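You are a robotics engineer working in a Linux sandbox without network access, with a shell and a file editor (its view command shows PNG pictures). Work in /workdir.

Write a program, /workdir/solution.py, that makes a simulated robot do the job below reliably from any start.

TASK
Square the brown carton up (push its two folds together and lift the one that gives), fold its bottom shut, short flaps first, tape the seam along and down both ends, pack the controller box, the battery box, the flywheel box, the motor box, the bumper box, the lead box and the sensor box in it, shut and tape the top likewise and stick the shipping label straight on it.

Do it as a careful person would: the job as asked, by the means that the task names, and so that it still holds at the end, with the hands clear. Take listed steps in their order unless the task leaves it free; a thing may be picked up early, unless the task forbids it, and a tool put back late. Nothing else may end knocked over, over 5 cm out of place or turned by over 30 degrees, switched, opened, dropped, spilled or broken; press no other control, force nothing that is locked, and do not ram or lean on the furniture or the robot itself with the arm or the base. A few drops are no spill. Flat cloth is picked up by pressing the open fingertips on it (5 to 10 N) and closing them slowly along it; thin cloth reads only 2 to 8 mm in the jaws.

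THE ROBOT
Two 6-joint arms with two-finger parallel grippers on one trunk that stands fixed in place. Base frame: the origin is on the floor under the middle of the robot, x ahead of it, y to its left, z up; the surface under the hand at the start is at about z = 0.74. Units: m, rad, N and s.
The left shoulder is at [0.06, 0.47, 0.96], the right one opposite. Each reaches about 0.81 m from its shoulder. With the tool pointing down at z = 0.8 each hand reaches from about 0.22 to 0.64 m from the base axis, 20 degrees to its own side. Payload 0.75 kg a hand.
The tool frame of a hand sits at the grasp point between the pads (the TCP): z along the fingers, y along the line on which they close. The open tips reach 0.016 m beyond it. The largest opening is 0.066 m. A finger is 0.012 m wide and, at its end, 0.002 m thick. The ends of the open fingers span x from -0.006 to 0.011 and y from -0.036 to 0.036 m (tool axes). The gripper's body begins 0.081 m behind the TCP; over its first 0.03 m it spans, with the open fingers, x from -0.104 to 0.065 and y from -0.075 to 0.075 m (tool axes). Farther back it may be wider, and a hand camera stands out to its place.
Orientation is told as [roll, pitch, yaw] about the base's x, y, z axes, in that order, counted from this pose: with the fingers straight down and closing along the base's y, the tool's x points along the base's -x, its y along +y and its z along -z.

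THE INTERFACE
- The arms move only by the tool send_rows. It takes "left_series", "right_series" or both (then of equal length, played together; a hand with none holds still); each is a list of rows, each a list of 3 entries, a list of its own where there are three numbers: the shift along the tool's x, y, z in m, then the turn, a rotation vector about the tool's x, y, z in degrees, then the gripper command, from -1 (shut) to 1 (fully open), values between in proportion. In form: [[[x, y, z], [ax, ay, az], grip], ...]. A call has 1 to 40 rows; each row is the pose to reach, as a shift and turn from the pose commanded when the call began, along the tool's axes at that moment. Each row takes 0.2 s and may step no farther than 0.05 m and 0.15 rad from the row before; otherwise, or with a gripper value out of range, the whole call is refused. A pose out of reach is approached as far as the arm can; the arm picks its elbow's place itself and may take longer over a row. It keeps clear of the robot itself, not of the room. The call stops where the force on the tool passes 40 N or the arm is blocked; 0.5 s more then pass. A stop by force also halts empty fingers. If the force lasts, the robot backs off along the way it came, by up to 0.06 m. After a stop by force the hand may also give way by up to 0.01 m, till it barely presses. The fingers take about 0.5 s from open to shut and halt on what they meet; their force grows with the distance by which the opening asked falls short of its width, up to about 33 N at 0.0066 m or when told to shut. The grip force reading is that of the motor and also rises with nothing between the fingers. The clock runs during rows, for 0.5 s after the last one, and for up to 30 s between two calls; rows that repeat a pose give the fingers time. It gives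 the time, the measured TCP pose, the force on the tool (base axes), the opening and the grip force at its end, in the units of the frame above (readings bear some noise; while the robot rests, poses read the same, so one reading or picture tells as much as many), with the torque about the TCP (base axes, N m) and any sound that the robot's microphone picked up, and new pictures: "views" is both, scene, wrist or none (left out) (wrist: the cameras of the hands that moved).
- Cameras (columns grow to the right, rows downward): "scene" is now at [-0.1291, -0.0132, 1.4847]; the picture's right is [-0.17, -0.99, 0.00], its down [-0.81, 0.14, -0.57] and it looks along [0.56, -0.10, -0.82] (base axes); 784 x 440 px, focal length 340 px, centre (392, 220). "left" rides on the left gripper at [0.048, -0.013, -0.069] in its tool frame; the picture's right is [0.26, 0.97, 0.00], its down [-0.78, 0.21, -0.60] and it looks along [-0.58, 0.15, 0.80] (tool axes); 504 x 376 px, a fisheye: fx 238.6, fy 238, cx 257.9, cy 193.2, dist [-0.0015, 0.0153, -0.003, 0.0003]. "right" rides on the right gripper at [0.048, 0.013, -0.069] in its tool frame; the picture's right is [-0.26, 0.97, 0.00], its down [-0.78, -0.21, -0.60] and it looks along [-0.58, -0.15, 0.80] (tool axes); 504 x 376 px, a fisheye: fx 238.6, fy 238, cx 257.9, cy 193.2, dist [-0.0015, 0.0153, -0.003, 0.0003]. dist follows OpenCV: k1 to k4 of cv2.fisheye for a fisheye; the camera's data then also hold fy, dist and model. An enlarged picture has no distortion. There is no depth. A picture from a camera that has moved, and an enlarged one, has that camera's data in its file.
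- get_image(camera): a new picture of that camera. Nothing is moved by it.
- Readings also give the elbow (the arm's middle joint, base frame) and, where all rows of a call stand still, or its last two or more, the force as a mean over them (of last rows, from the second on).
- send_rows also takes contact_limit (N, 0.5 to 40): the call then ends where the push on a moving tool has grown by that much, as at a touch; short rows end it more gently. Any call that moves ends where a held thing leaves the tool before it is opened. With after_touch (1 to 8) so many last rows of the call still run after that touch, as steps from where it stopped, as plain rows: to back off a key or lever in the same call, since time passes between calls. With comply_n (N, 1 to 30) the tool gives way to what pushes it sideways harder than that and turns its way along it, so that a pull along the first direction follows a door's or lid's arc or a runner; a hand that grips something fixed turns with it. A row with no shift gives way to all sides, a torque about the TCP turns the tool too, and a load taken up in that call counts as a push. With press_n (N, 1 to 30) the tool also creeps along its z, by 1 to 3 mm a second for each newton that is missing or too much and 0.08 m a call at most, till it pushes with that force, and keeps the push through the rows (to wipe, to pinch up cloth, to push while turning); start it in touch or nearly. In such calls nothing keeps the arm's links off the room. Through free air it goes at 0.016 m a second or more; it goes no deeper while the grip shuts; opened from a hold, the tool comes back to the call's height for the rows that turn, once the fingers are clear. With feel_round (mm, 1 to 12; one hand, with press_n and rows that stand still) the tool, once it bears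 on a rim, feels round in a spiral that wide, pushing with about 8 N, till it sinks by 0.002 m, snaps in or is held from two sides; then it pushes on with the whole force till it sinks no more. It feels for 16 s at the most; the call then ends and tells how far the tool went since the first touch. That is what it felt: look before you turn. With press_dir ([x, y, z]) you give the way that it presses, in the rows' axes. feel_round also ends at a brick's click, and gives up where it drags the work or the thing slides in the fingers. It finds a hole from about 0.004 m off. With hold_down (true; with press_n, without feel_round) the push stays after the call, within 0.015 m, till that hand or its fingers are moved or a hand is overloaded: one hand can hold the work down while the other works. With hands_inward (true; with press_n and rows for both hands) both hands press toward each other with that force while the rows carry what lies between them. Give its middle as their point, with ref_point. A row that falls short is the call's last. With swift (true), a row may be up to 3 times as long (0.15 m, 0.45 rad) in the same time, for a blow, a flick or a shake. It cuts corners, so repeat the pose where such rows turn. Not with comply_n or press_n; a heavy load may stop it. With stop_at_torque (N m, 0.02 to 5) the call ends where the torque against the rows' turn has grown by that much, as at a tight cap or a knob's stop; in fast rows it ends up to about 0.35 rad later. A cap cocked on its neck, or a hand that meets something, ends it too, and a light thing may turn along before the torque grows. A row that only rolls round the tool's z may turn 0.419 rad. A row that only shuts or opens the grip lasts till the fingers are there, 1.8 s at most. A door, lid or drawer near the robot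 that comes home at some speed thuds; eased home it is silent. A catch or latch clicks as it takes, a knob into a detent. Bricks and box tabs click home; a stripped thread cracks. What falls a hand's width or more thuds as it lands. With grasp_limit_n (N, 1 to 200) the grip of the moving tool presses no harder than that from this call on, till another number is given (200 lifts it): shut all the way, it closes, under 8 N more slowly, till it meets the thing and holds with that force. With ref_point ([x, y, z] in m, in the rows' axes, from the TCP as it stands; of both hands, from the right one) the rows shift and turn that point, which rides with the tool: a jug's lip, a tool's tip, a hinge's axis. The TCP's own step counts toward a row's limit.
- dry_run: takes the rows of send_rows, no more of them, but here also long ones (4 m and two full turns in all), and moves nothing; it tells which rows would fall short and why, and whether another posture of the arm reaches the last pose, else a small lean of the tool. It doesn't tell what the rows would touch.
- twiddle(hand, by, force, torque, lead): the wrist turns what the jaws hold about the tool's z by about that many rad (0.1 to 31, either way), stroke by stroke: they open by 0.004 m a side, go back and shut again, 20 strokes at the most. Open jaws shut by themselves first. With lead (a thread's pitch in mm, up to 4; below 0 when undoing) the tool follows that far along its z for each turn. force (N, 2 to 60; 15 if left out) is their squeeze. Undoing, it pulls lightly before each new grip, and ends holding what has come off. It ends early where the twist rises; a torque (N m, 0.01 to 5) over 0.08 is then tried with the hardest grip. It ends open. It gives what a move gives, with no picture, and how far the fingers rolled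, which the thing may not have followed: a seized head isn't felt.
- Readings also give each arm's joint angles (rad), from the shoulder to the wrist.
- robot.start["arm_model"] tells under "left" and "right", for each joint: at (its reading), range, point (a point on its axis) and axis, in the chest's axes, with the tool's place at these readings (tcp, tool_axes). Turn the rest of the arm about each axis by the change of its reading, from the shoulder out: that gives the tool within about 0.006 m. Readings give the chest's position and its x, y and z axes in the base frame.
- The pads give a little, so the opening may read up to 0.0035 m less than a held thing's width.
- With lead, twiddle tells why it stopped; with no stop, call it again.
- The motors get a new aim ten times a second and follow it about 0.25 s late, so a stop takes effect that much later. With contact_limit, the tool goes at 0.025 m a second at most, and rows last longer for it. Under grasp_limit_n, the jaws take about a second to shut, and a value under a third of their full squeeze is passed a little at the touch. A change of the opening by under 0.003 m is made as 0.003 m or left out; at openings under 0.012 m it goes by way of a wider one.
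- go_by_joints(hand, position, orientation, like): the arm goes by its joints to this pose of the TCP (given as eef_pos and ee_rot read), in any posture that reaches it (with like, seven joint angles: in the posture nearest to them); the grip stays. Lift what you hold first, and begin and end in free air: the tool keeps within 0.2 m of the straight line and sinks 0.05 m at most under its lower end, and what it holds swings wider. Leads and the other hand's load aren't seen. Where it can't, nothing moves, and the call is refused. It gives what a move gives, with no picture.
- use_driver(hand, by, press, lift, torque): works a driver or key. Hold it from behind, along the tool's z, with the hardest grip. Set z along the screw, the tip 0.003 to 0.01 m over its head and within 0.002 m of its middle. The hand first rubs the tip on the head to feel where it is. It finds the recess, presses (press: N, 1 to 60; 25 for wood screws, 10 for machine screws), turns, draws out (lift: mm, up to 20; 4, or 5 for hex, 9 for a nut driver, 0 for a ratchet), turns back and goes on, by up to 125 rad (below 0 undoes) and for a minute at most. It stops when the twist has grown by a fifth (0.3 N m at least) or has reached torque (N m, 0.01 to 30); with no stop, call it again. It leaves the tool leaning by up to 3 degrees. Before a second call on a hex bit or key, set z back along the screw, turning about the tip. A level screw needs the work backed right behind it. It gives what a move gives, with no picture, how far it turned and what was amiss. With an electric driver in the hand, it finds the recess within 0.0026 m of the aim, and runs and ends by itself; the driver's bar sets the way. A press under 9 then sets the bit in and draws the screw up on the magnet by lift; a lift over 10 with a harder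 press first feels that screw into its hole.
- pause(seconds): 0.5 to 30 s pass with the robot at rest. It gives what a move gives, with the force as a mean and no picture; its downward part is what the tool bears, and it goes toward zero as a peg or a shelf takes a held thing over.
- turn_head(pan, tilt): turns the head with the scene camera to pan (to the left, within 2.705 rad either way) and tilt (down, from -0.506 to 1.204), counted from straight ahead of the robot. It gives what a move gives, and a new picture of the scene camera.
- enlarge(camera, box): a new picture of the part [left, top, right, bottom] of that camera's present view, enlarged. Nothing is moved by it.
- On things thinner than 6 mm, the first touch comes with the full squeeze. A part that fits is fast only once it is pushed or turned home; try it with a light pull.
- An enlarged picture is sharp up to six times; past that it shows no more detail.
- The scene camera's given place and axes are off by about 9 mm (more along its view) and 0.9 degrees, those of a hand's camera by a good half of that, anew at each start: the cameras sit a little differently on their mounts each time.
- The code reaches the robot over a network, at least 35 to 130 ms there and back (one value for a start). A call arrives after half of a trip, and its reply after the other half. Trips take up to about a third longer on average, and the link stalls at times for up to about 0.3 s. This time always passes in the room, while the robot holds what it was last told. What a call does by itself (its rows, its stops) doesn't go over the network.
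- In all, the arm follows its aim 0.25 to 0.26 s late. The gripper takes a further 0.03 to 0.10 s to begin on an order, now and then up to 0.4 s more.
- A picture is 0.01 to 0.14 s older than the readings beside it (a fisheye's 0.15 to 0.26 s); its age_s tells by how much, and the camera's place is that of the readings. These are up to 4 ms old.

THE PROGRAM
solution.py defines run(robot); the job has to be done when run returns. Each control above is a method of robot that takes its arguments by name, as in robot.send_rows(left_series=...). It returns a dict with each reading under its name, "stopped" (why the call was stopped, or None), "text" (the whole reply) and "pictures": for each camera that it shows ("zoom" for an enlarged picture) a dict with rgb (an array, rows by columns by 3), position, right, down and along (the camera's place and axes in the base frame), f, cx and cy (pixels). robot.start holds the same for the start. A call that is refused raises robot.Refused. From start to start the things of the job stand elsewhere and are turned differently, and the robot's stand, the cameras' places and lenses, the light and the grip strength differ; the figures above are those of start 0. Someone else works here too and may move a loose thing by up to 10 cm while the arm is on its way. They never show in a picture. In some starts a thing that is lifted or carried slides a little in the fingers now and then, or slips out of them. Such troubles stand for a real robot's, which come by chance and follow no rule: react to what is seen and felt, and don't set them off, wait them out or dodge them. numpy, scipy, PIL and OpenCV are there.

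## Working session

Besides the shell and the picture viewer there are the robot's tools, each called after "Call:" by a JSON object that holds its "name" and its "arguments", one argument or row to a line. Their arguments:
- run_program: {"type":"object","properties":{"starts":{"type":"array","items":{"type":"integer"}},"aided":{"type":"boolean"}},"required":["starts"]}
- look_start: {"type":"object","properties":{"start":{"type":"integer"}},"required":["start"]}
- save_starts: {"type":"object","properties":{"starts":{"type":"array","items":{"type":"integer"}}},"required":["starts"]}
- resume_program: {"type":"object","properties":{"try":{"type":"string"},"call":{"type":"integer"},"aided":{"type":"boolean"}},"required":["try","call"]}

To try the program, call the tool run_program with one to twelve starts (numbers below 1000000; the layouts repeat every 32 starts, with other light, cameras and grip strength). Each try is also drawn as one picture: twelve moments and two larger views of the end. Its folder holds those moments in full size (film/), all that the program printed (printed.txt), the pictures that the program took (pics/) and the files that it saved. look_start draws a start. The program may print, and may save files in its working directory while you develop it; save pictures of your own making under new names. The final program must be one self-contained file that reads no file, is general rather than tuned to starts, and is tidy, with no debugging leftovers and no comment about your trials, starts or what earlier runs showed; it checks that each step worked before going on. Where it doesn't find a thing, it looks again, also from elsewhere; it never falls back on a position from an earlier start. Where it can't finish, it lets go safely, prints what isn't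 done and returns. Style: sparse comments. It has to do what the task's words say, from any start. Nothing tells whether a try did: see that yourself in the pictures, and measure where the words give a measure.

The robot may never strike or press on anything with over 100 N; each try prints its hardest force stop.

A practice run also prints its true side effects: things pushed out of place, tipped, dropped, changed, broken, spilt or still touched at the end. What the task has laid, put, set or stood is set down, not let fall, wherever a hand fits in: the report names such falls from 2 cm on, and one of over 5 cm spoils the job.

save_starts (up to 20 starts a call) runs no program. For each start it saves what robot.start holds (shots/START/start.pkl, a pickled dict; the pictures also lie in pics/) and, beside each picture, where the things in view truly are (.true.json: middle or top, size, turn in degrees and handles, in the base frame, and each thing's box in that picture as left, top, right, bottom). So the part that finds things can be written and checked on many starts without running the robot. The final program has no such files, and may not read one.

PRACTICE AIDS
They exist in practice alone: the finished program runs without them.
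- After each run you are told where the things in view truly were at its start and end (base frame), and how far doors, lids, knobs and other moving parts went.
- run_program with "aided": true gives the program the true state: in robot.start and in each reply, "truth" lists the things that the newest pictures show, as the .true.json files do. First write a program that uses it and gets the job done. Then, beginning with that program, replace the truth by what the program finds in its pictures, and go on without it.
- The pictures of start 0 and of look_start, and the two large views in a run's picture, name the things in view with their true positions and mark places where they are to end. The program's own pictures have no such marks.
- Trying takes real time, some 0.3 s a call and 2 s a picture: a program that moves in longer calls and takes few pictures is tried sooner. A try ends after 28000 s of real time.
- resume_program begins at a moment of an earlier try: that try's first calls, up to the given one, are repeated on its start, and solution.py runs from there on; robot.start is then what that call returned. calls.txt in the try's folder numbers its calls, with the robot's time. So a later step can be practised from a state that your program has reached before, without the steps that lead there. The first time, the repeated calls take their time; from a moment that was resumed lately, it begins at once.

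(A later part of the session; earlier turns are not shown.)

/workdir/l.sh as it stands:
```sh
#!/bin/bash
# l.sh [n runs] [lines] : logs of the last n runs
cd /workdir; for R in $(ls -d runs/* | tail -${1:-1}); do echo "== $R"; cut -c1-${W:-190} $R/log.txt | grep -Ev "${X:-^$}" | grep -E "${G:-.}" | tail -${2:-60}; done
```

```bash
cd /workdir && cat src/job.py
```

```text
# ------------------------------------------------------------------ the job

BODY = vec(0.248, 0.178, 0.109)
STATIONS = {"stand": (vec(0.35, -0.05, 0), 105), "bottom": (vec(0.385, -0.13, 0), 132), "turn": (vec(0.45, -0.05, 0), 95),
            "pack": (vec(0.375, -0.03, 0), 122), "top": (vec(0.365, -0.165, 0), 129)}

STACKS = ((-0.07, 26, 0.024), (0.007, 8, 0.0), (0.078, -14, -0.02))  # place on the carton's axis; the hand's lean and offset there
STACK_OF = dict(zip(BOXES, (0, 0, 1, 1, 2, 2, 1)))
FLOOR = TABLE + 0.006


def on_table(centre, yaw, size):
    return Block((*centre[:2], TABLE + size[2] / 2), yaw, size)


def across(box, turn):
    """The width of a box between jaws that are turned so far from its length."""
    return box.size[1 - int(round(turn / 90)) % 2]


def span(box, turn, roll):
    """The widest that jaws can close on a box which they meet askew."""
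    skew = rad(abs(wrap(turn, 90)))
    return across(box, turn) / np.cos(skew) / np.cos(rad(roll)) + 0.014 * np.tan(skew)


def box_grasp(box, turn, lean, roll=0, slide=0.0):
    """The open hand round a box, its x turned from the box's length, its wrist leaning that way."""
    way = heading(box.yaw + turn)
    R = expm(way * rad(roll)) @ frame(leaning(way, lean), x=way)
    pad = box.centre + slide * way
    lowest = 0.005 + 0.01 * np.cos(rad(lean)) + 0.008 * abs(np.sin(rad(lean))) + 0.015 * abs(np.sin(rad(roll)))
    pad[2] = max(pad[2], box.top - box.size[2] + lowest)
    return Pose(pad - 0.006 * R[:, 2], R, min(OPEN, span(box, turn, roll) + 0.024))


def jaws(box):
    return Block(box.centre, box.yaw, (0.03, box.size[1] + 0.052, 0.1))


def pick_path(box, *how):
    grasp = box_grasp(box, *how)
    return [grasp.moved(0.025 * EZ - 0.055 * grasp.R[:, 2]), grasp.moved(0.028 * EZ), grasp, grasp.moved(0.06 * EZ)]


def put_path(box, *how):
    grasp = box_grasp(box, *how)
    return [grasp.moved(0.06 * EZ), grasp]


class Job:
    def __init__(self, robot):
        self.rig = Rig(robot)
        self.things = self.rig.things
        self.eyes = self.flat = self.tube = self.carton = self.gun = self.label = self.edges = None
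        self.far = 0.1365

    # -------------------------------------------------------------- looking

    def calibrate(self):
        rig = self.rig
        self.things["leaflet"] = Block((0.92, 0, 0.9), 0, (0.4, 0.7, 0.4))
        self.things["clutter"] = Block((0.55, 0, 0.78), 0, (0.7, 1.4, 0.08))
        rig.rest(*HANDS)
        eyes = self.eyes = Eyes(rig)
        for _ in range(3):
            centre, yaw, _ = eyes.scene().find_flat()
            frame_points = on_table(centre, yaw, (0.47, 0.33, 0.01)).corners()
            shots = [("scene", None, eyes.scene(frame_points))]
            centre, yaw, _ = shots[0][2].find_flat(centre, yaw)
            for h in HANDS:
                views = []
                for q in eyes.viewpoints(h, centre, 8):
                    rig.travel(h, q)
                    views.append((h, eyes.hand(h), rig.joints(h)))
                rig.rest(h)
                eyes.white[h] = np.median([view.white for _, view, _ in views], 0)
                shots += [(h, q, View(view.picture, view.position, view.axes, eyes.white[h])) for _, view, q in views]
            pickle.dump(([(h, q, v.picture) for h, q, v in shots], eyes.whole, rig.robot.truth), open("cal.dat", "wb"))  #D
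            (centre, yaw), shares = eyes.calibrate(shots, centre, yaw)
            now = eyes.scene(frame_points).find_flat(centre, yaw)
            if np.median(shares) > 0.4 and now[2] > 0.5 and norm(now[0] - centre) < 0.004:
                self.flat = now[:2]
                del self.things["clutter"]
                return
        raise Failed("the cameras cannot be calibrated on the flat carton")

    def floor_at(self, point):
        return TABLE + 0.011 * ("flat" in self.things and self.things["flat"].distance(vec(*point[:2], TABLE + 0.005)) < 0)

    def spot_box(self, view, name, near=None):
        box, share = view.find_box(name, near, TABLE if near is None else self.floor_at(near))
        if near is None and box and self.floor_at(box.centre) > TABLE:
            box, share = view.find_box(name, box.centre, self.floor_at(box.centre))
        cmp_box(self.rig, name, box, share, near is not None)  #D
        if share > 0.5:
            self.things[name] = box
        return share > 0.5

    def survey(self):
        """Finds the table's edges and all the things of the job."""
        eyes = self.eyes
        self.edges = eyes.scene().find_table()
        left = eyes.scene(cuboid((0.24, 0.72), (-0.2, self.edges[1]), (TABLE,)))
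        right = eyes.scene(cuboid((0.26, 0.8), (-0.66, 0.0), (TABLE, TABLE + 0.08)))
        self.note_flat(eyes.scene(on_table(*self.flat, (0.6, 0.46, 0.01)).corners()))
        for name in BOXES:
            if not self.spot_box(left, name) and not self.spot_box(right, name):
                self.seek_box(name)
        self.note_gun(right)
        self.note_label(right)
        cmp_all(self)  #D

    def note_flat(self, view):
        centre, yaw, share = view.find_flat()
        if share < 0.45:
            raise Failed("the flat carton is not to be seen")
        self.flat, self.things["flat"] = (centre, yaw), on_table(centre, yaw, (0.41, 0.273, 0.012))

    def note_gun(self, view):
        centre, yaw, share = view.find_gun()
        if share > 0.4:
            self.gun = centre, yaw
            self.things["handle"] = on_table(centre, yaw, (0.13, 0.024, 0.046))
            self.things["roll"] = on_table(centre + rot_z(rad(yaw)) @ vec(0.155, 0.013, 0), yaw, (0.175, 0.115, 0.06))
        return share > 0.4

    def note_label(self, view):
        centre, yaw, share = view.find_label()
        if share > 0.5:
            self.label = centre, yaw
            self.things["feeder"] = on_table(centre + 0.013 * heading(yaw + 90), yaw, (0.12, 0.14, 0.075))
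        return share > 0.5

    def seek_box(self, name):
        """Looks for a box all over the table, with the arms out of the way."""
        self.rig.rest(*HANDS)
        for y in (0.3, -0.05, -0.4):
            if self.spot_box(self.eyes.scene(cuboid((0.22, 0.75), (y - 0.33, y + 0.33), (TABLE,))), name):
                return
        raise Failed(f"the {name} box is not to be seen")

    # -------------------------------------------------------------- boxes

    def grasps(self, h, name, askew=False):
        box = self.things[name]
        tilts = list(itertools.product((0, -15, 15, -30, 30), (0, -12, 12))) if askew else [(0, 0)]
        options = [(turn + skew, lean, roll) for turn in (0, 90, 180, 270) for skew, roll in tilts
                   for lean in (-30, -20, -10, 0, 10, 20, 30, 38, 45) if span(box, turn + skew, roll) < 0.0605]
        return self.rig.ranked(h, lambda *how: pick_path(box, *how), options, ignore=(name, "flat", "leaflet", OTHER[h]),
                               cost=lambda turn, lean, roll: 0.015 * abs(wrap(turn, 90)) + 0.003 * abs(lean) + 0.03 * abs(roll))

    def packing_grasps(self, name, box):
        """Grasps with which the left hand can put this box on its stack."""
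        _, lean, slide = STACKS[STACK_OF[name]]
        width = max(k for k in box.size[:2] if k < 0.0605)
        options = [(turn, lean + more, 0, slide) for turn in (0, 90, 180, 270) for more in (0, -3, 3) if across(box, turn) == width]
        return self.rig.ranked("left", lambda *how: pick_path(box, *how), options, ignore=(name, "leaflet", "right"),
                               cost=lambda turn, tilt, *_: 0.03 * abs(tilt - lean))

    def holds(self, h, box, how):
        return across(box, how[0]) - 0.006 < self.rig.width(h) < span(box, how[0], how[2]) + 0.003

    def take(self, h, name, how, q):
        """Takes a box up; False if it is no longer where it was, or not in the jaws."""
        rig, planned = self.rig, self.things[name]
        rig.grip(**{h: box_grasp(planned, *how).gap})
        rig.travel(h, q)
        seen = self.spot_box(self.eyes.hand(h), name, planned.centre)
        box = self.things[name]
        turned = wrap(box.yaw - planned.yaw, 90 if box.size[0] == box.size[1] else 180)
        if not seen or box.size[2] != planned.size[2] or abs(turned) > 15:
            self.seek_box(name)
            return False
        box = Block(box.centre, planned.yaw + turned, box.size)
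        _, above, grasp, lifted = pick_path(box, *how)
        rig.move(**{h: above}, shift=0.012)
        rig.settle(h)
        if rig.move(**{h: grasp}, shift=0.007):
            rig.grip(3, **{h: SHUT})
        cmp_grasp(rig, h, name, box, how)  #D
        width = across(box, how[0])
        holds = self.holds(h, box, how)
        rig.move(**{h: lifted.moved(gap=SHUT) if holds else [rig.aim(h).moved(gap=grasp.gap), lifted]}, shift=0.012)
        if not (holds and self.holds(h, box, how)):
            self.seek_box(name)
            return False
        length = box.size[:2].sum() - width
        middles = [box.centre + k * (length - width) / 2 * heading(box.yaw + how[0]) for k in (-1, 1)]
        rig.arm[h].carry([(*(p - grasp.p) @ grasp.R, 0.55 * width) for p in middles], weight=0.8)
        self.things[name] = Block((0, 0, -1), 0, (length, width, box.size[2]))
        return True

    def put(self, h, name, spot, how, q):
        """Sets the box in the hand down; False if it was lost on the way."""
        rig = self.rig
        above, down = put_path(spot, 0, *how[1:])
        rig.travel(h, q, pace=0.8)
        holds = rig.width(h) > spot.size[1] - 0.008
        if holds:
            rig.move(**{h: down.moved(0.012 * EZ, SHUT)}, shift=0.012)
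            rig.settle(h)
            rig.move(**{h: down.moved(-0.002 * EZ, SHUT)}, shift=0.004)
            holds = rig.width(h) > spot.size[1] - 0.008
        rig.arm[h].carry()
        rig.grip(2, **{h: down.gap})
        rig.move(**{h: above}, shift=0.012)
        self.things[name] = spot
        cmp_box(rig, name, spot, 1, "put")  #D
        if not holds:
            self.seek_box(name)
        return holds

    def shift_box(self, h, name, spots, askew=False):
        """Moves a box to the first of the spots (centre, yaw) that suits; False if there is none."""
        box, rig = self.things[name], self.rig
        others = [self.things[k] for k in BOXES if k != name]
        for how, q in self.grasps(h, name, askew)[:6]:
            width = across(box, how[0])
            size = vec(box.size[:2].sum() - width, width, box.size[2])
            for centre, yaw in spots:
                spot = Block((*centre[:2], self.floor_at(centre) + size[2] / 2), yaw, size)
                if any(min(jaws(spot).gap(b), jaws(b).gap(spot)) < 0 or spot.gap(b) < 0.012 for b in others):
                    continue
                score, there = rig.rate(h, put_path(spot, 0, *how[1:]), ignore=(name, "flat", OTHER[h]))
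                if score > 1.6:
                    log("shift", name, h, how, spot.centre, yaw)  #D
                    rig.rest(OTHER[h])
                    if self.take(h, name, how, q):
                        self.put(h, name, spot, how, there)
                    return True
        return False

    def work_room(self):
        """The parts of the table that the carton and the hands will need."""
        centre, yaw = self.flat
        return ([on_table(centre - 0.25 * heading(yaw), yaw, (0.12, 0.15, 0.1)), on_table(centre, yaw, (0.43, 0.3, 0.1))]
                + [on_table(at, axis, BODY + (0.07, 0.07, 0)) for at, axis in STATIONS.values()])

    def parking(self, name, room):
        """Spots outside the room, those with the most space round them and in easy reach first."""
        (near, left), spots = self.edges, []
        others = [self.things[k] for k in BOXES if k != name]
        for centre in cuboid(np.arange(near + 0.05, 0.62, 0.015), np.arange(0.12, min(left - 0.04, 0.58), 0.015), (0,)):
            for yaw in (0, 90):
                spot = on_table(centre, yaw, self.things[name].size)
                rim = min(left - spot.corners()[:, 1].max(), spot.corners()[:, 0].min() - near)
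                if rim > 0.018 and min(spot.gap(b) for b in room) > 0.005:
                    reach = norm(centre[:2] - shoulder("left")[:2])
                    cost = (0.4 * max(reach - 0.42, 0) - 0.1 * centre[1] - min(rim, 0.045)
                            - min(0.04, *(spot.gap(b) for b in others)) + 0.01 * (yaw > 0))
                    spots += [(cost, centre, yaw), (cost, centre, yaw + 180)]
        return [spot[1:] for spot in sorted(spots, key=lambda spot: spot[0])]

    def clear(self):
        """Moves the boxes out of the carton's way, to where the left hand can get them."""
        relay = [(vec(x, y, 0), yaw) for x, y in ((0.37, 0.0), (0.4, 0.02), (0.34, -0.03), (0.42, -0.03)) for yaw in range(0, 360, 30)]
        for _ in range(30):
            room = self.work_room()
            astray = [k for k in BOXES if min(self.things[k].gap(b) for b in room) < 0 or not self.grasps("left", k)]
            if not astray:
                self.rig.rest(*HANDS)
                before = {k: self.things[k].centre for k in BOXES}
                self.survey()
                if all(norm(self.things[k].centre - before[k]) < 0.015 for k in BOXES):
                    return
                continue
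            astray.sort(key=lambda k: (self.floor_at(self.things[k].centre) == TABLE, -self.things[k].centre[1]))
            beside = [k for k in BOXES if any(k != a and self.things[k].gap(self.things[a]) < 0.04 for a in astray)]
            if not (any(self.shift_box("left", k, self.parking(k, room)) for k in astray)
                    or any(self.shift_box(h, k, relay, askew) for askew in (False, True) for k in astray for h in HANDS[::-1])
                    or any(self.shift_box("left", k, self.parking(k, room)) for k in beside)):
                break
        raise Failed("the boxes cannot be cleared out of the way")
```

```bash
cd /workdir && cat src/job2.py
```

```text
    # -------------------------------------------------------------- erecting the carton

    def see_tube(self, shears):
        """Looks at the lying carton; True if it is where it was."""
        (centre, yaw, _), shape = self.tube, functools.partial(tube, far=self.far)
        view = self.eyes.scene(on_table(centre + 0.04 * heading(yaw), yaw, (0.56, 0.4, 0.2)).corners())
        shear, found, turned, share = view.find_card(shape, shears, centre, yaw)
        if len(shears) > 1 and shear > 2:
            shear, found, turned, share = view.find_card(shape, shear + np.arange(-9, 10, 3), found, turned)
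        cmp_tube(self.rig, found, turned, shear, share)  #D
        if share < 0.35:
            raise Failed("the carton is not to be seen")
        self.tube = found, turned, shear
        reach = 0.17 * np.cos(rad(shear))
        self.things["flat"] = on_table(found + reach / 2 * heading(turned), turned, (0.244 + abs(reach), 0.273, 0.008 + 0.17 * np.sin(rad(shear))))
        return norm(found - centre) < 0.006 and abs(turned - yaw) < 3

    def touch_table(self, poses):
        """Sets both hands down on the table; the heights at which they stop correct the arms' own."""
        rig = self.rig
        rig.both(lambda h: poses[h].moved(0.014 * EZ), shift=0.01)
        rig.settle(*HANDS)
        for h in HANDS:
            for depth in np.arange(-0.008, 0.02, 0.003):
                rig.move(**{h: poses[h].moved(-depth * EZ)}, shift=0.004)
                if rig.lag(h)[2] < -0.004:
                    error = rig.pose(h).tip[2] - 0.011 * abs(poses[h].R[2, 0]) - TABLE
                    log("touch", h, round(error * 1000, 1), rig.lag(h), rig.force(h))  #D
                    rig.arm[h].base = rig.arm[h].base - error * EZ
                    break
        rig.both(lambda h: poses[h].moved(0.006 * EZ))

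    def open_flat(self, fold, u, force):
        rig = self.rig
        self.touch_table({h: at_fold(h, fold, u, -0.022) for h in HANDS})
        rig.both(lambda h: [at_fold(h, fold, u, squeeze, lift) for squeeze, lift in ((-0.012, 0), (0.008, 0), (0.012, 0.022))], shift=0.004)
        for squeeze in np.arange(0.018, 0.09, 0.006):
            if not rig.both(lambda h: at_fold(h, fold, u, squeeze, 0.022), shift=0.004):
                return False
            apart = (rig.pose("right").tip - rig.pose("left").tip) @ u
            log(f"  squeeze {squeeze:.3f} apart {apart:.4f} F {rig.force('left') @ u:.0f} {rig.force('right') @ u:.0f} z {rig.pose('left').tip[2] - TABLE:.4f} {rig.pose('right').tip[2] - TABLE:.4f}", truth_of(rig, "back wall"))  #D
            if (rig.force("right") - rig.force("left")) @ u > 2 * force or apart < 0.4:
                break
        return True

    def square(self):
        """Pushes the folds together, raises the one that gives, and bends the tube past square so that it stays."""
        rig = self.rig
        self.tube = self.flat[0] - 0.085 * heading(self.flat[1]), self.flat[1], 2
        for force in (24, 28, 24, 31, 21, 28, 0):
            self.see_tube((2, 20, 35, 50, 70, 90))
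            centre, yaw, shear = self.tube
            if shear > 84:
                return
            u = heading(yaw)
            fold, first = centre - 0.12 * u, max(shear, 30)

            def path(h, slide):
                start = at_fold(h, fold, u, -0.022) if shear < 10 else at_corner(h, fold, u, shear).moved(SIDE[h] * 0.02 * u)
                bend = [at_corner(h, fold + slide * u, u, angle) for angle in range(100, 141, 10) if h == "right"]
                return [start.moved(0.05 * EZ), start.moved(0.004 * EZ)] + raising(h, fold, u, first, slide) + bend

            plans, goals = rig.agree(path, [(slide,) for slide in np.arange(0, 0.21, 0.03)], ignore=("flat", "table"),
                                     cost=lambda slide: 3 * abs((centre + slide * u)[1] + 0.06))
            paths, foot = {h: path(h, *plans[h]) for h in HANDS}, fold + plans["left"][0] * u
            rig.enter(goals, SHUT)
            if not self.see_tube((shear,)):
                continue
            if self.open_flat(fold, u, force) if shear < 10 else rig.both(lambda h: paths[h][1], shift=0.01):
                rig.both(lambda h: paths[h][2:10], shift=0.008)
                tr(rig, "back wall")  #D
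                rig.move(right=at_corner("right", foot, u, 97), shift=0.005)
                stop = rig.aim("left")
                rig.move(left=[stop.moved(0.002 * EZ - 0.03 * u), stop.moved(0.06 * EZ - 0.06 * u), stop.moved(0.2 * EZ - 0.16 * u)], shift=0.01)
                rig.move(right=paths["right"][10:], shift=0.008)
                rig.pause(5)
                tr(rig, "back wall"); rep(rig, "bent", "right")  #D
                rig.move(right=[at_corner("right", foot, u, angle).moved((0.008 + (130 - angle) * 0.0003) * EZ) for angle in range(130, 79, -10)], shift=0.01)
                self.tube = foot + 0.12 * u, yaw, 90
            rig.both(lambda h: [rig.pose(h).moved(SIDE[h] * 0.02 * u + up * EZ) for up in (0.01, 0.08)])
            self.things["flat"] = on_table(self.tube[0], yaw, (0.3, 0.273, 0.18 if self.tube[2] > 10 else 0.012))
            rig.rest(*HANDS)
        raise Failed("the carton will not stay square")

    def see_carton(self, *states):
        """Looks at the standing carton, whose flaps are in one of the states; True if it is where it was."""
        was = self.carton
        view = self.eyes.scene(Block(was.at(), 0, (0.42, 0.56, 0.3)).corners())
        angles, centre, axis, share = view.find_card(was.shape, states or [was.angles], was.centre, was.axis)
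        cmp_carton(self.rig, centre, axis, angles, share)  #D
        if share < 0.3:
            raise Failed("the carton is not to be seen")
        self.place(Carton(centre, axis, was.rim, angles))
        return norm(centre - was.centre) < 0.007 and abs(axis - was.axis) < 3

    def place(self, carton):
        self.things.pop("flat", None)
        self.carton, self.things["carton"] = carton, carton.block()

    def stand_up(self, rim=ON_FLAPS):
        """Takes the lying carton by its near short flaps and stands it up, with these on top."""
        rig, (at, axis) = self.rig, STATIONS["stand"]
        goal = Carton((max(at[0], self.edges[0] + 0.09), at[1]), axis, rim)
        ways = list(itertools.product((15, 22, 29, 36), (90, 82, 74, 66)))
        for _ in range(4):
            self.see_tube((self.tube[2],))
            plans, goals = rig.agree(lambda h, *how: sum(standing_up(h, *self.tube, self.far, goal, *how), []), ways,
                                     cost=lambda pitch, most: 0.004 * pitch - 0.015 * (most - 90), ignore=("flat",))
            paths = {h: standing_up(h, *self.tube, self.far, goal, *plans[h]) for h in HANDS}
            rig.enter(goals, 0.055)
            if not self.see_tube((self.tube[2],)):
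                continue
            rig.both(lambda h: paths[h][0][1])
            rig.settle(*HANDS)
            if rig.both(lambda h: paths[h][0][2], shift=0.01):
                rig.grip(3, left=SHUT, right=SHUT)
            rep(rig, "pinch")  #D
            if all(0.0012 < rig.width(h) < 0.006 for h in HANDS):
                rig.both(lambda h: paths[h][1], shift=0.012)
                rep(rig, "stood")  #D
                rig.grip(2, left=0.045, right=0.045)
                rig.both(lambda h: paths[h][2], shift=0.012)
                self.place(goal)
                rig.rest(*HANDS)
                self.see_carton()
                return
            rig.grip(2, left=0.055, right=0.055)
            rig.both(lambda h: paths[h][0][0], shift=0.012)
            rig.rest(*HANDS)
        raise Failed("the carton cannot be stood up")

    def drag(self, at, axis, within=0.012):
        """Slides the carton along by its near long flap."""
        rig = self.rig
        for _ in range(5):
            self.see_carton()
            carton = self.carton
            if norm((carton.centre - at)[:2]) < within and abs(carton.axis - axis) < 250 * within:
                return
            how, q = rig.choose("right", lambda *how: dragging(carton, at, axis, *how), ignore=("carton",),
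                                options=itertools.product((-30, -15, 0, 15, 30), (-30, -15, 0, 15, 30), (1, -1)),
                                cost=lambda first, last, flip: 0.003 * (abs(first) + abs(last)) + 0.02 * abs(first - last))
            above, pinch, *way, clear = dragging(carton, at, axis, *how)
            rig.enter({"right": q}, above.gap)
            if not self.see_carton():
                continue
            rig.settle("right")
            if rig.move(right=pinch, shift=0.01):
                rig.grip(3, right=SHUT)
            log("drag", how); rep(rig, "pinch", "right")  #D
            if 0.0012 < rig.width("right") < 0.006:
                rig.move(right=way, shift=0.008, turn=0.04)
                self.place(Carton(at, axis, carton.rim, carton.angles))
                above = clear
            rig.grip(2, right=above.gap)
            rig.move(right=above, shift=0.012)
            rig.rest("right")
        raise Failed("the carton cannot be brought to its place")

    # -------------------------------------------------------------- flaps

    def approach(self, build, own, cost=None):
        """Brings both hands to the start of their paths on the carton; gives each hand's option."""
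        for _ in range(4):
            self.see_carton()
            plans, goals = self.rig.agree(lambda h, *how: build(h, self.carton, *how), [()], own, cost, ("carton",))
            self.rig.enter(goals, SHUT)
            if self.see_carton():
                return plans
        raise Failed("the carton does not stay in its place")

    def crease_short_flaps(self, most):
        """Bends the empty carton's short flaps far inward, so that they spring back to level."""
        rig = self.rig

        def path(h, carton, steep):
            return ([short_flap(h, carton, 0, steep, off=0.045)] + [short_flap(h, carton, a, steep) for a in np.linspace(0, most, 16)])

        plans = self.approach(path, [(-5,), (0,), (5,)], lambda steep: 0.01 * abs(steep))
        paths = {h: path(h, self.carton, *plans[h]) for h in HANDS}
        rig.both(lambda h: paths[h][0])
        rig.settle(*HANDS)
        if rig.both(lambda h: paths[h][1:], shift=0.008):
            rig.pause(14)
        rep(rig, "creased"); tr(rig, "bottom flap")  #D
        rig.both(lambda h: paths[h][-2:7:-1] + [short_flap(h, self.carton, 45, *plans[h], reach=0.08, off=0.07)], shift=0.012)
        self.place(Carton(self.carton.centre, self.carton.axis, ON_FLAPS, (87, 0, 87, 0)))
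        rig.rest(*HANDS)

    def turn_flaps(self, plans, first, last):
        """Folds long flaps, with each soft arm led ahead by as much as it trails; False if one jams."""
        rig, carton = self.rig, self.carton
        for angle in np.linspace(first, last, 1 + int(round((last - first) / 9))):
            inward = {h: long_flap(h, carton, angle, *how, off=-1).p - long_flap(h, carton, angle, *how, off=0).p for h, how in plans.items()}
            lead = {h: max(rig.lag(h) @ inward[h], 0) for h in plans}
            log(f"  flap {angle:.0f} lead", {h: round(k * 1000) for h, k in lead.items()}, truth_of(rig, "front top flap" if carton.rim == UPRIGHT else "front bottom flap"), truth_of(rig, "back top flap" if carton.rim == UPRIGHT else "back bottom flap"))  #D
            if max(lead.values()) > 0.033 or not rig.move(**{h: long_flap(h, carton, angle, *plans[h], off=-lead[h]) for h in plans}, shift=0.006):
                return False
        return True

    def let_go(self):
        """Takes both hands off the flaps, up and outward."""
        rig = self.rig
        rig.both(lambda h: [rig.pose(h).moved(k * (0.5 * EZ - rig.pose(h).R[:, 2])) for k in (0.005, 0.07)], shift=0.01)
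        rig.rest(*HANDS)
        return False

    def fold_long_flaps(self):
        """Shuts both long flaps and leaves the left hand on them; False if they jam."""
        rig = self.rig

        def path(h, carton, *how):
            return ([long_flap(h, carton, 0, *how, off=0.045)] + [long_flap(h, carton, a, *how, off=-0.02) for a in range(0, 91, 15)]
                    + [straddling(carton, 0.01)] * (h == "left"))

        plans = self.approach(path, list(itertools.product((0, 15, 30, 45, 60), (41, 49))), lambda skew, lean: 0.004 * skew)
        rig.both(lambda h: long_flap(h, self.carton, 0, *plans[h], off=0.02))
        rig.settle(*HANDS)
        return self.hold_shut(plans) if self.turn_flaps(plans, 0, 90) else self.let_go()

    def hold_shut(self, plans):
        """The left hand takes over both long flaps, and the right one leaves."""
        rig = self.rig
        rep(rig, "long"); tr(rig, "flap")  #D
        rig.pause(6)
        rig.move(left=[long_flap("left", self.carton, 90, *plans["left"], off=0.005), straddling(self.carton, 0.01)], shift=0.008)
        rig.bear("left", straddling(self.carton), 12)
        rig.move(right=[long_flap("right", self.carton, 90, *plans["right"], off=k) for k in (0.012, 0.09)])
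        self.place(Carton(self.carton.centre, self.carton.axis, self.carton.rim, CLOSED))
        rig.rest("right")
        rep(rig, "hold", "left")  #D
        self.see_carton(CLOSED, (87, 50, 87, 90), (70, 20, 70, 20))
        return self.carton.angles == CLOSED or self.let_go()

    def close_bottom(self):
        for most in (154, 160, 165):
            self.drag(*STATIONS["stand"], 0.05)
            self.crease_short_flaps(most)
            self.drag(*self.taping_station("bottom"))
            if self.fold_long_flaps():
                return
        raise Failed("the bottom flaps will not shut")

    # -------------------------------------------------------------- tape

    def see_gun(self):
        view = self.eyes.scene(on_table(self.gun[0] + 0.08 * heading(self.gun[1]), 0, (0.5, 0.5, 0.06)).corners())
        was = self.gun
        if not self.note_gun(view):
            self.rig.rest("right")
            if not self.note_gun(self.eyes.scene(cuboid((0.22, 0.8), (-0.75, 0.1), (TABLE, TABLE + 0.08)))):
                raise Failed("the tape gun is not to be seen")
            return False
        cmp_gun(self.rig, *self.gun, 1)  #D
        return norm(self.gun[0] - was[0]) < 0.008 and abs(self.gun[1] - was[1]) < 5

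    def can_tape(self, carton):
        rig, arm = self.rig, self.rig.arm["right"]
        self.things["carton"] = block = carton.block()
        if any(block.gap(thing) < 0.02 for name, thing in self.things.items() if name in ("handle", "roll", "feeder")):
            return False
        scores = [rig.rate("left", [straddling(carton)] + making_way(carton), ("carton", "right"))]
        arm.carry(*GUN_LOAD)
        scores += [rig.rate("right", half(carton, 8), ("carton", "handle", "roll", "left"), [wrist])
                   for half, wrist in ((first_half, 1), (second_half, 0))]
        arm.carry()
        return min(score for score, _ in scores) > 1.65 and bool(self.gun_ways())

    def taping_station(self, name):
        """The place nearest to the usual one where the carton can be taped, with the gun and the feeder where they are."""
        self.see_gun()
        (at, axis), offs = STATIONS[name], cuboid(range(-2, 5), range(-2, 7), range(-2, 4))
        cartons = (Carton(at + 0.013 * off, axis + 3 * off[2], self.carton.rim, CLOSED) for off in sorted(offs, key=norm))
        found = next(filter(self.can_tape, cartons), None)
        self.place(self.carton)
        if found is None:
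            raise Failed("there is no room for taping the carton")
        log("station", found.centre, found.axis)  #D
        return found.centre, found.axis

    def holds_gun(self):
        return 0.017 < self.rig.width("right") < 0.032

    def gun_ways(self):
        return self.rig.ranked("right", lambda raised: gun_path(*self.gun, raised), [(0,), (10,), (20,), (30,)],
                               lambda raised: 0.002 * raised, ("handle", "roll", "table", "left"))

    def take_gun(self):
        rig = self.rig
        for _ in range(5):
            self.see_gun()
            ways = self.gun_ways()
            if not ways:
                break
            (raised,), q = ways[0]
            rig.enter({"right": q}, 0.056)
            centre, yaw = self.gun
            if not self.see_gun():
                continue
            start, above, _, grasp, lifted = gun_path(centre, yaw, raised)
            rig.move(right=above)
            rig.settle("right")
            if rig.move(right=grasp, shift=0.008):
                rig.grip(3, right=SHUT)
            rep(rig, "gun", "right")  #D
            if self.holds_gun():
                self.gun, self.gun_width = (centre, yaw), rig.width("right")
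                del self.things["handle"], self.things["roll"]
                rig.arm["right"].carry(*GUN_LOAD)
                rig.move(right=lifted.moved(gap=SHUT), shift=0.012)
                return
            rig.move(right=[grasp, start])
        raise Failed("the tape gun cannot be taken up")

    def put_gun(self):
        rig = self.rig
        (raised,), q = rig.choose("right", lambda raised: gun_path(*self.gun, raised)[::-1], [(0,), (10,), (20,), (30,)],
                                  lambda raised: 0.002 * raised, ("table", "left"))
        start, above, near, grasp, _ = gun_path(*self.gun, raised)
        rig.travel("right", q, pace=0.7)
        rig.move(right=near.moved(gap=SHUT), shift=0.012)
        rig.settle("right")
        rig.move(right=grasp.moved(0.001 * EZ, SHUT), shift=0.004)
        rig.arm["right"].carry()
        rig.grip(2, right=SHUT)
        rig.grip(3, right=grasp.gap)
        rig.move(right=[above, start], shift=0.012)
        self.see_gun()
        rig.rest("right")

    def roll_along(self, poses):
        rig = self.rig
        for pose in poses:
            moved = rig.move(right=pose, shift=0.005, turn=0.03)
            rep_roller(self)  #D
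            if not (moved and self.holds_gun()):
                return False
        return True

    def roller_height(self):
        pose = self.rig.pose("right")
        return (pose.p + pose.R @ in_hand(ROLLER) - self.carton.at())[2]

    def roll_on(self, force):
        """Lays the tape from the right wall to the middle of the seam."""
        rig = self.rig
        path = first_half(self.carton, force)
        rig.travel("right", rig.arm["right"].postures(path[:1])[1, 0], pace=0.7)
        rig.settle("right")
        if not self.roll_along(path[1:7]):
            return False
        twisted = np.clip(12 * (rig.width("right") - self.gun_width), 0, 0.015)
        for more in (0, 0.012, 0.024):
            path = first_half(self.carton, force, twisted + more)
            rig.move(right=path[7], shift=0.005)
            rig.settle("right", within=0.003, tries=2)
            if not self.roll_along(path[8:9]):
                return False
            if self.roller_height() > 0:
                return self.roll_along(path[9:10])
            rig.move(right=path[5:7], shift=0.005)
        return False

    def roll_off(self, force):
        """Turns the wrist over and lays the rest of the tape."""
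        rig, path = self.rig, second_half(self.carton, force)
        if not (rig.swivel("right", rig.arm["right"].postures(path[:1])[0, 0]) and self.roll_along(path[1:5])):
            return False
        for more in (0, 0.012, 0.024):
            path = second_half(self.carton, force, more)
            if not self.roll_along(path[5:7]):
                return False
            if self.roller_height() < 0:
                return self.roll_along(path[7:])
        return False

    def roll_tape(self, force):
        """One strip over the seam and both ends, while the left hand holds the carton."""
        rig = self.rig
        rig.bear("left", straddling(self.carton), 23)
        rep(rig, "hold", "left")  #D
        if not self.roll_on(force):
            return False
        rig.move(left=making_way(self.carton), shift=0.01)
        rig.bear("left", steadying(self.carton), 20)
        rep(rig, "steady", "left")  #D
        rig.move(right=first_half(self.carton, force)[-1], shift=0.008)
        self.see_carton()
        return self.roll_off(force)

    def tape(self):
        self.take_gun()
        self.roll_tape(8)
        self.rig.withdraw("left")
        self.rig.rest("left")
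        self.put_gun()
        self.eyes.peer("right", self.carton.at(-0.124, 0, -0.02), self.carton.out(LEFT) - 0.8 * EZ)
        self.rig.rest("right")
        snap(self, self.carton.at(), 0.17, "tape"); self.see_carton()  #D

    # -------------------------------------------------------------- packing

    def lay_down(self):
        """Lays the carton on its side, with its open top toward the robot."""
        rig, (at, axis) = self.rig, STATIONS["turn"]
        plans = self.approach(lambda h, carton, *how: sum(laying_down(h, carton, at, axis, *how), []),
                              list(itertools.product((50, 56), (-90, 90), (-30, -15, 0))), lambda lean, twist, first: -0.01 * lean)
        paths = {h: laying_down(h, self.carton, at, axis, *plans[h]) for h in HANDS}
        rig.both(lambda h: paths[h][0])
        rig.settle(*HANDS)
        rig.both(lambda h: paths[h][1], shift=0.005)
        rep(rig, "squeezed"); log(norm(rig.pose("left").tip - rig.pose("right").tip))  #D
        rig.both(lambda h: paths[h][2], shift=0.004, turn=0.04)
        rig.pause(2)
        rep(rig, "hang"); log(norm(rig.pose("left").tip - rig.pose("right").tip)); snap(self, key="inside")  #D
        rig.both(lambda h: paths[h][3], shift=0.006)
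        del self.things["carton"]
        self.tube, self.far = (vec(*at[:2], TABLE) + 0.015 * heading(axis + 90), axis - 180, 90), 0.056
        self.things["flat"] = on_table(at, axis, (0.248, 0.273, 0.178))
        rig.rest(*HANDS)

    def turn_over(self):
        self.stand_up(UPRIGHT)
        self.drag(*STATIONS["pack"])

    def stow(self, name, how, level):
        """Sets the box in the left hand down in the carton; False if it was lost on the way."""
        rig, size = self.rig, self.things[name].size
        for _ in range(4):
            spot = Block((*self.carton.at(STACKS[STACK_OF[name]][0])[:2], level + size[2] / 2), self.carton.axis, size)
            path = stowing(self.carton, spot, how[1], how[3])
            _, q = rig.choose("left", lambda: path, [()], ignore=("carton", "table", "right", *BOXES))
            rig.travel("left", q, pace=0.8)
            if self.see_carton():
                break
        snap(self, self.carton.at(), 0.2, None)  #D
        holds = rig.width("left") > size[1] - 0.008
        if holds:
            rig.settle("left")
            rig.move(left=[pose.moved(gap=SHUT) for pose in path[1:-1]], shift=0.01)
            rig.settle("left")
            rep(rig, "over", "left")  #D
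            rig.move(left=path[-1].moved(-0.002 * EZ, SHUT), shift=0.004)
            rep(rig, "down", "left")  #D
            holds = rig.width("left") > size[1] - 0.008
            rig.arm["left"].carry()
            rig.grip(2, left=path[-1].gap)
            rig.move(left=path[-2::-1], shift=0.015)
        rig.arm["left"].carry()
        self.things[name] = spot
        box, share = self.eyes.hand("left").find_box(name, spot.centre, level)
        cmp_box(rig, name, box, share, "in"); cmp_box(rig, name, spot, 1, "put")  #D
        return holds

    def pack(self):
        levels = [FLOOR] * 3
        self.rig.rest("right")
        for name in BOXES:
            for _ in range(6):
                found = self.packing_grasps(name, self.things[name])
                log("pack", name, found and found[0][0])  #D
                if not found:
                    self.restage(name)
                elif self.take("left", name, *found[0]) and self.stow(name, found[0][0], levels[STACK_OF[name]]):
                    levels[STACK_OF[name]] = self.things[name].top
                    break
            else:
                raise Failed(f"the {name} box cannot be packed")
        self.rig.rest("left")
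        self.see_carton()

    def restage(self, name):
        """Moves a box to where it can be taken in the way that its stack needs."""
        size, room = self.things[name].size, [on_table(self.carton.centre, self.carton.axis, BODY + (0.12, 0.12, 0))]
        spots = (spot for spot in self.parking(name, room) if self.packing_grasps(name, on_table(*spot, size)))
        if not self.shift_box("left", name, list(itertools.islice(spots, 30))):
            raise Failed(f"the {name} box is out of reach")

    def fold_top(self):
        """With the boxes under them the short flaps cannot be creased flat, so the right hand wedges both down."""
        rig = self.rig

        def first(h, carton):
            return pinning(carton) if h == "left" else wedging(carton)

        def path(h, carton, *how):
            return (first(h, carton) + changing_flaps(h, carton, *how) + [long_flap(h, carton, a, *how, off=-0.02) for a in range(0, 91, 15)]
                    + [straddling(carton, 0.01)] * (h == "left"))

        plans = self.approach(path, list(itertools.product((15, 30, 45, 60), (41, 49))), lambda skew, lean: 0.004 * skew)
        short = {h: first(h, self.carton) for h in HANDS}
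        rig.both(lambda h: short[h][0])
        rig.settle(*HANDS)
        if not (rig.both(lambda h: short[h][1:-2], shift=0.008) and rig.move(right=short["right"][-2:], shift=0.004)) or rig.lag("right")[2] < -0.016:
            return self.let_go()
        rep(rig, "wedge"); snap(self, self.carton.at(), 0.2, "top flap")  #D
        far, near = ({h: plans[h]} for h in HANDS)
        rig.move(left=changing_flaps("left", self.carton, *plans["left"]), shift=0.012)
        if not self.turn_flaps(far, 0, 56):
            return self.let_go()
        rep(rig, "far"); snap(self, self.carton.at(), 0.2, "top flap")  #D
        rig.move(right=changing_flaps("right", self.carton, *plans["right"]), shift=0.012)
        return self.hold_shut(plans) if self.turn_flaps(far, 63, 90) and self.turn_flaps(near, 0, 90) else self.let_go()

    def close_top(self):
        for _ in range(3):
            self.drag(*self.taping_station("top"))
            if self.fold_long_flaps() if self.carton.angles[0] > 80 else self.fold_top():
                return
            self.see_carton((0, 0, 0, 0), (60, 0, 60, 0), (70, 10, 70, 10), (87, 0, 87, 45), (87, 45, 87, 45))
        raise Failed("the top flaps will not shut")
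```

```bash
cd /workdir && cat exp/p3.py exp/p4.py off.py; ./l.sh 1 40
```

```text
def lab(j, tag):
    t = j.rig.robot.truth.get("shipping label"); log(tag, t and {k: v for k, v in t.items() if k != "name"})
def probe(self):
    rig = self.rig
    self.note_label(self.eyes.scene(on_table(self.label[0], 0, (0.36, 0.36, 0.08)).corners()))
    found = rig.ranked("right", lambda *how: peeling(*self.label, *how), list(itertools.product((15, 22, 30, 38), (1, -1))), lambda p, r: 0.005 * p, ("feeder",))
    log([f[0] for f in found])
    how, q = found[0]; self.how = how
    path = peeling(*self.label, *how)
    rig.enter({"right": q}, 0.03)
    rig.move(right=path[1], shift=0.01); rig.settle("right"); self.eyes.hand("right")
    rig.move(right=path[2], shift=0.005); rig.settle("right"); self.eyes.hand("right")
    rig.grip(3, right=SHUT); rep(rig, "pinch", "right"); self.eyes.hand("right"); lab(self, "pinch")
    for p in path[3:]:
        rig.move(right=p, shift=0.005); rep(rig, "peel", "right"); snap(self, self.label[0] + .12 * EZ, .1, None); lab(self, "peel")
    self.eyes.hand("right")
def lab(j, tag):
    t = j.rig.robot.truth.get("shipping label"); c = j.carton
    d = np.array(t["centre"]) + (.005, .001, 0) - c.at()
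    log(tag, "along %.0f w %.0f up %.0f" % tuple(1000 * d @ k for k in (c.out(LEFT), c.out(NEAR), EZ)), "yaw", round(wrap(t["yaw"] + 90 - c.axis, 180)), "tilt", t["tilt"], t["foot_top_z"], [k for k in t if k not in ("name", "centre", "size", "yaw", "tilt", "foot_top_z")])
def look(j, tag): snap(j, j.carton.at(0, -.03, .02), .09, None); lab(j, tag)
def probe2(self):
    rig = self.rig
    self.see_carton()
    found = rig.ranked("right", lambda *how: sum(labelling(self.carton, *how), []), list(itertools.product((28, 32, 36), (1, -1))), lambda p, r: 0.01 * p, ("carton",))
    log([f[0] for f in found])
    how, q = [f for f in found if f[0][1] == self.how[1]][0]
    lay, away = labelling(self.carton, *how)
    rig.travel("right", q, pace=0.6); rig.move(right=lay[1]); rig.settle("right"); look(self, "hover")
    for p in lay[2:]:
        rig.move(right=p, shift=0.004); rep(rig, "lay", "right")
        if p in (lay[2], lay[4], lay[6]): look(self, "lay")
    ck(self, "laid")
    rig.move(right=away[0], shift=0.004); rig.grip(2, right=0.012); look(self, "open")
    rig.move(right=away[1], shift=0.004); look(self, "back")
    rig.move(right=away[2], shift=0.01); look(self, "gone")
exec(open('/workdir/plan1.py').read().split("if __name__")[0])
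import zlib
log=lambda *a: None
def loadck(f):
    n,name,truth,st=pickle.loads(zlib.decompress(open(f,'rb').read())); r=types.SimpleNamespace(n=n,truth=truth); return thaw(st,{},r)
def why(g,h,path,ignore=()):
    path=densify(path); arm=g.arm[h]; out=[]
    gap=max(arm.gap if a.gap is None else a.gap for a in path)
    for q in arm.postures(path[:1])[:,0]:
        Q=arm.track(path,q); m=np.nan_to_num(np.minimum(Q-LIMITS[:,0],LIMITS[:,1]-Q),nan=-9); i,k=np.unravel_index(m.argmin(),m.shape)
        c=g.clearance(h,np.nan_to_num(Q),(*ignore,OTHER[h]),gap)
        out.append(f"m{m.min():.2f}(j{k}@{i}/{len(Q)}) el{np.nanmin(Q[:,2]):.2f} w{np.nanmin(np.abs(Q[:,4])):.2f}@{np.nanargmin(np.abs(Q[:,4])) if np.isfinite(Q[:,4]).any() else -1} c{c.min()*1000:.0f}@{c.argmin()}")
    return " | ".join(out)
def sview(j,f):
    p=load(f); return View(p,*Eyes.scene_camera(p,j.eyes.error),j.eyes.white['scene'])
def overlay(v,field,pieces,reach=.004):
    im=np.clip(v.picture['rgb']*1.4,0,255).astype(np.uint8).copy(); P,A=v.outline(pieces,.006); good,n,t=v.edges(field,P,A,reach*v.scale(P[0]))
    for p,g in zip(v.project(P),good): cv2.circle(im,(int(p[0]),int(p[1])),1,(0,255,0) if g else (255,0,255),-1)
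    return im
def grey(f): return np.dstack([np.where(np.isnan(f),0,f*255),np.nan_to_num(f)*255,np.where(np.isnan(f),160,f*255)]).astype(np.uint8)
== runs/085_start0
   carton [ 0.348 -0.174] 134 (90, 90, 90, 90) share 0.86 err [5. 1.] 0 tilt None bb90 bt90 bw92 fb90 ft90 lb90 lt90 lw88 rb90 rt90 rw88
[(28, 1), (28, -1), (32, 1), (32, -1), (36, 1), (36, -1)]
hover along 7 w -25 up 56 yaw 17 tilt 41 [0.861, 0.94] []
lay #693 t=1471 r tip[ 0.392 -0.156  0.913] e[1. 1. 1.] r[ 0. -0.  0.] F[1. 0. 2.] w0.0
lay along 7 w -26 up 42 yaw 17 tilt 41 [0.847, 0.926] []
lay #695 t=1473 r tip[ 0.4   -0.164  0.899] e[ 2. -0.  0.] r[-0. -0. -0.] F[-4. -2.  1.] w0.0
lay #696 t=1474 r tip[ 0.406 -0.17   0.883] e[ 2. -1.  0.] r[-0. -0.  0.] F[-5. -2.  1.] w0.0
lay along -5 w -27 up 26 yaw 17 tilt 25 [0.845, 0.897] []
lay #698 t=1476 r tip[ 0.409 -0.174  0.864] e[ 2. -0. -0.] r[-0.  0.  0.] F[-3. -1.  1.] w0.0
lay #699 t=1477 r tip[ 0.41  -0.174  0.857] e[ 2. -0.  1.] r[ 0. -0.  0.] F[-4. -1.  1.] w0.0
lay along -7 w -27 up 12 yaw 17 tilt 9 [0.845, 0.87] []
CK laid #700 t=1477
open along -13 w -27 up 11 yaw 18 tilt 10 [0.845, 0.867] []
back along -58 w -27 up 13 yaw 18 tilt 12 [0.845, 0.871] []
gone along -99 w -27 up 41 yaw 16 tilt 41 [0.846, 0.925] []
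CK probe2 #707 t=1484
DONE
```

```bash
cd /workdir && ls runs/085_start0 runs/085_start0/pics | head -60; sed -n '/^68[0-9]/,/^69[3]/p' runs/085_start0/calls.txt | cut -c1-160 | head -20
```

```text
runs/085_start0:
calls.txt
film
film.png
laid.ck
log.txt
pics
printed.txt
probe2.ck
solution.py

runs/085_start0/pics:
751_right.json
751_right.png
752_zoom.json
752_zoom.png
760_zoom.json
760_zoom.png
762_zoom.json
762_zoom.png
765_zoom.json
765_zoom.png
768_zoom.json
768_zoom.png
771_zoom.json
771_zoom.png
773_zoom.json
773_zoom.png
775_zoom.json
775_zoom.png
680 1443.5 s enlarge
681 1446.5 s send_rows
682 1446.5 s enlarge
683 1447.3 s send_rows
684 1447.4 s enlarge
685 1456.2 s send_rows
686 1457.8 s send_rows
687 1466.3 s send_rows
688 1467.1 s send_rows
689 1468.0 s send_rows
690 1468.8 s send_rows
691 1469.6 s send_rows
692 1469.7 s enlarge
693 1471.1 s send_rows
```

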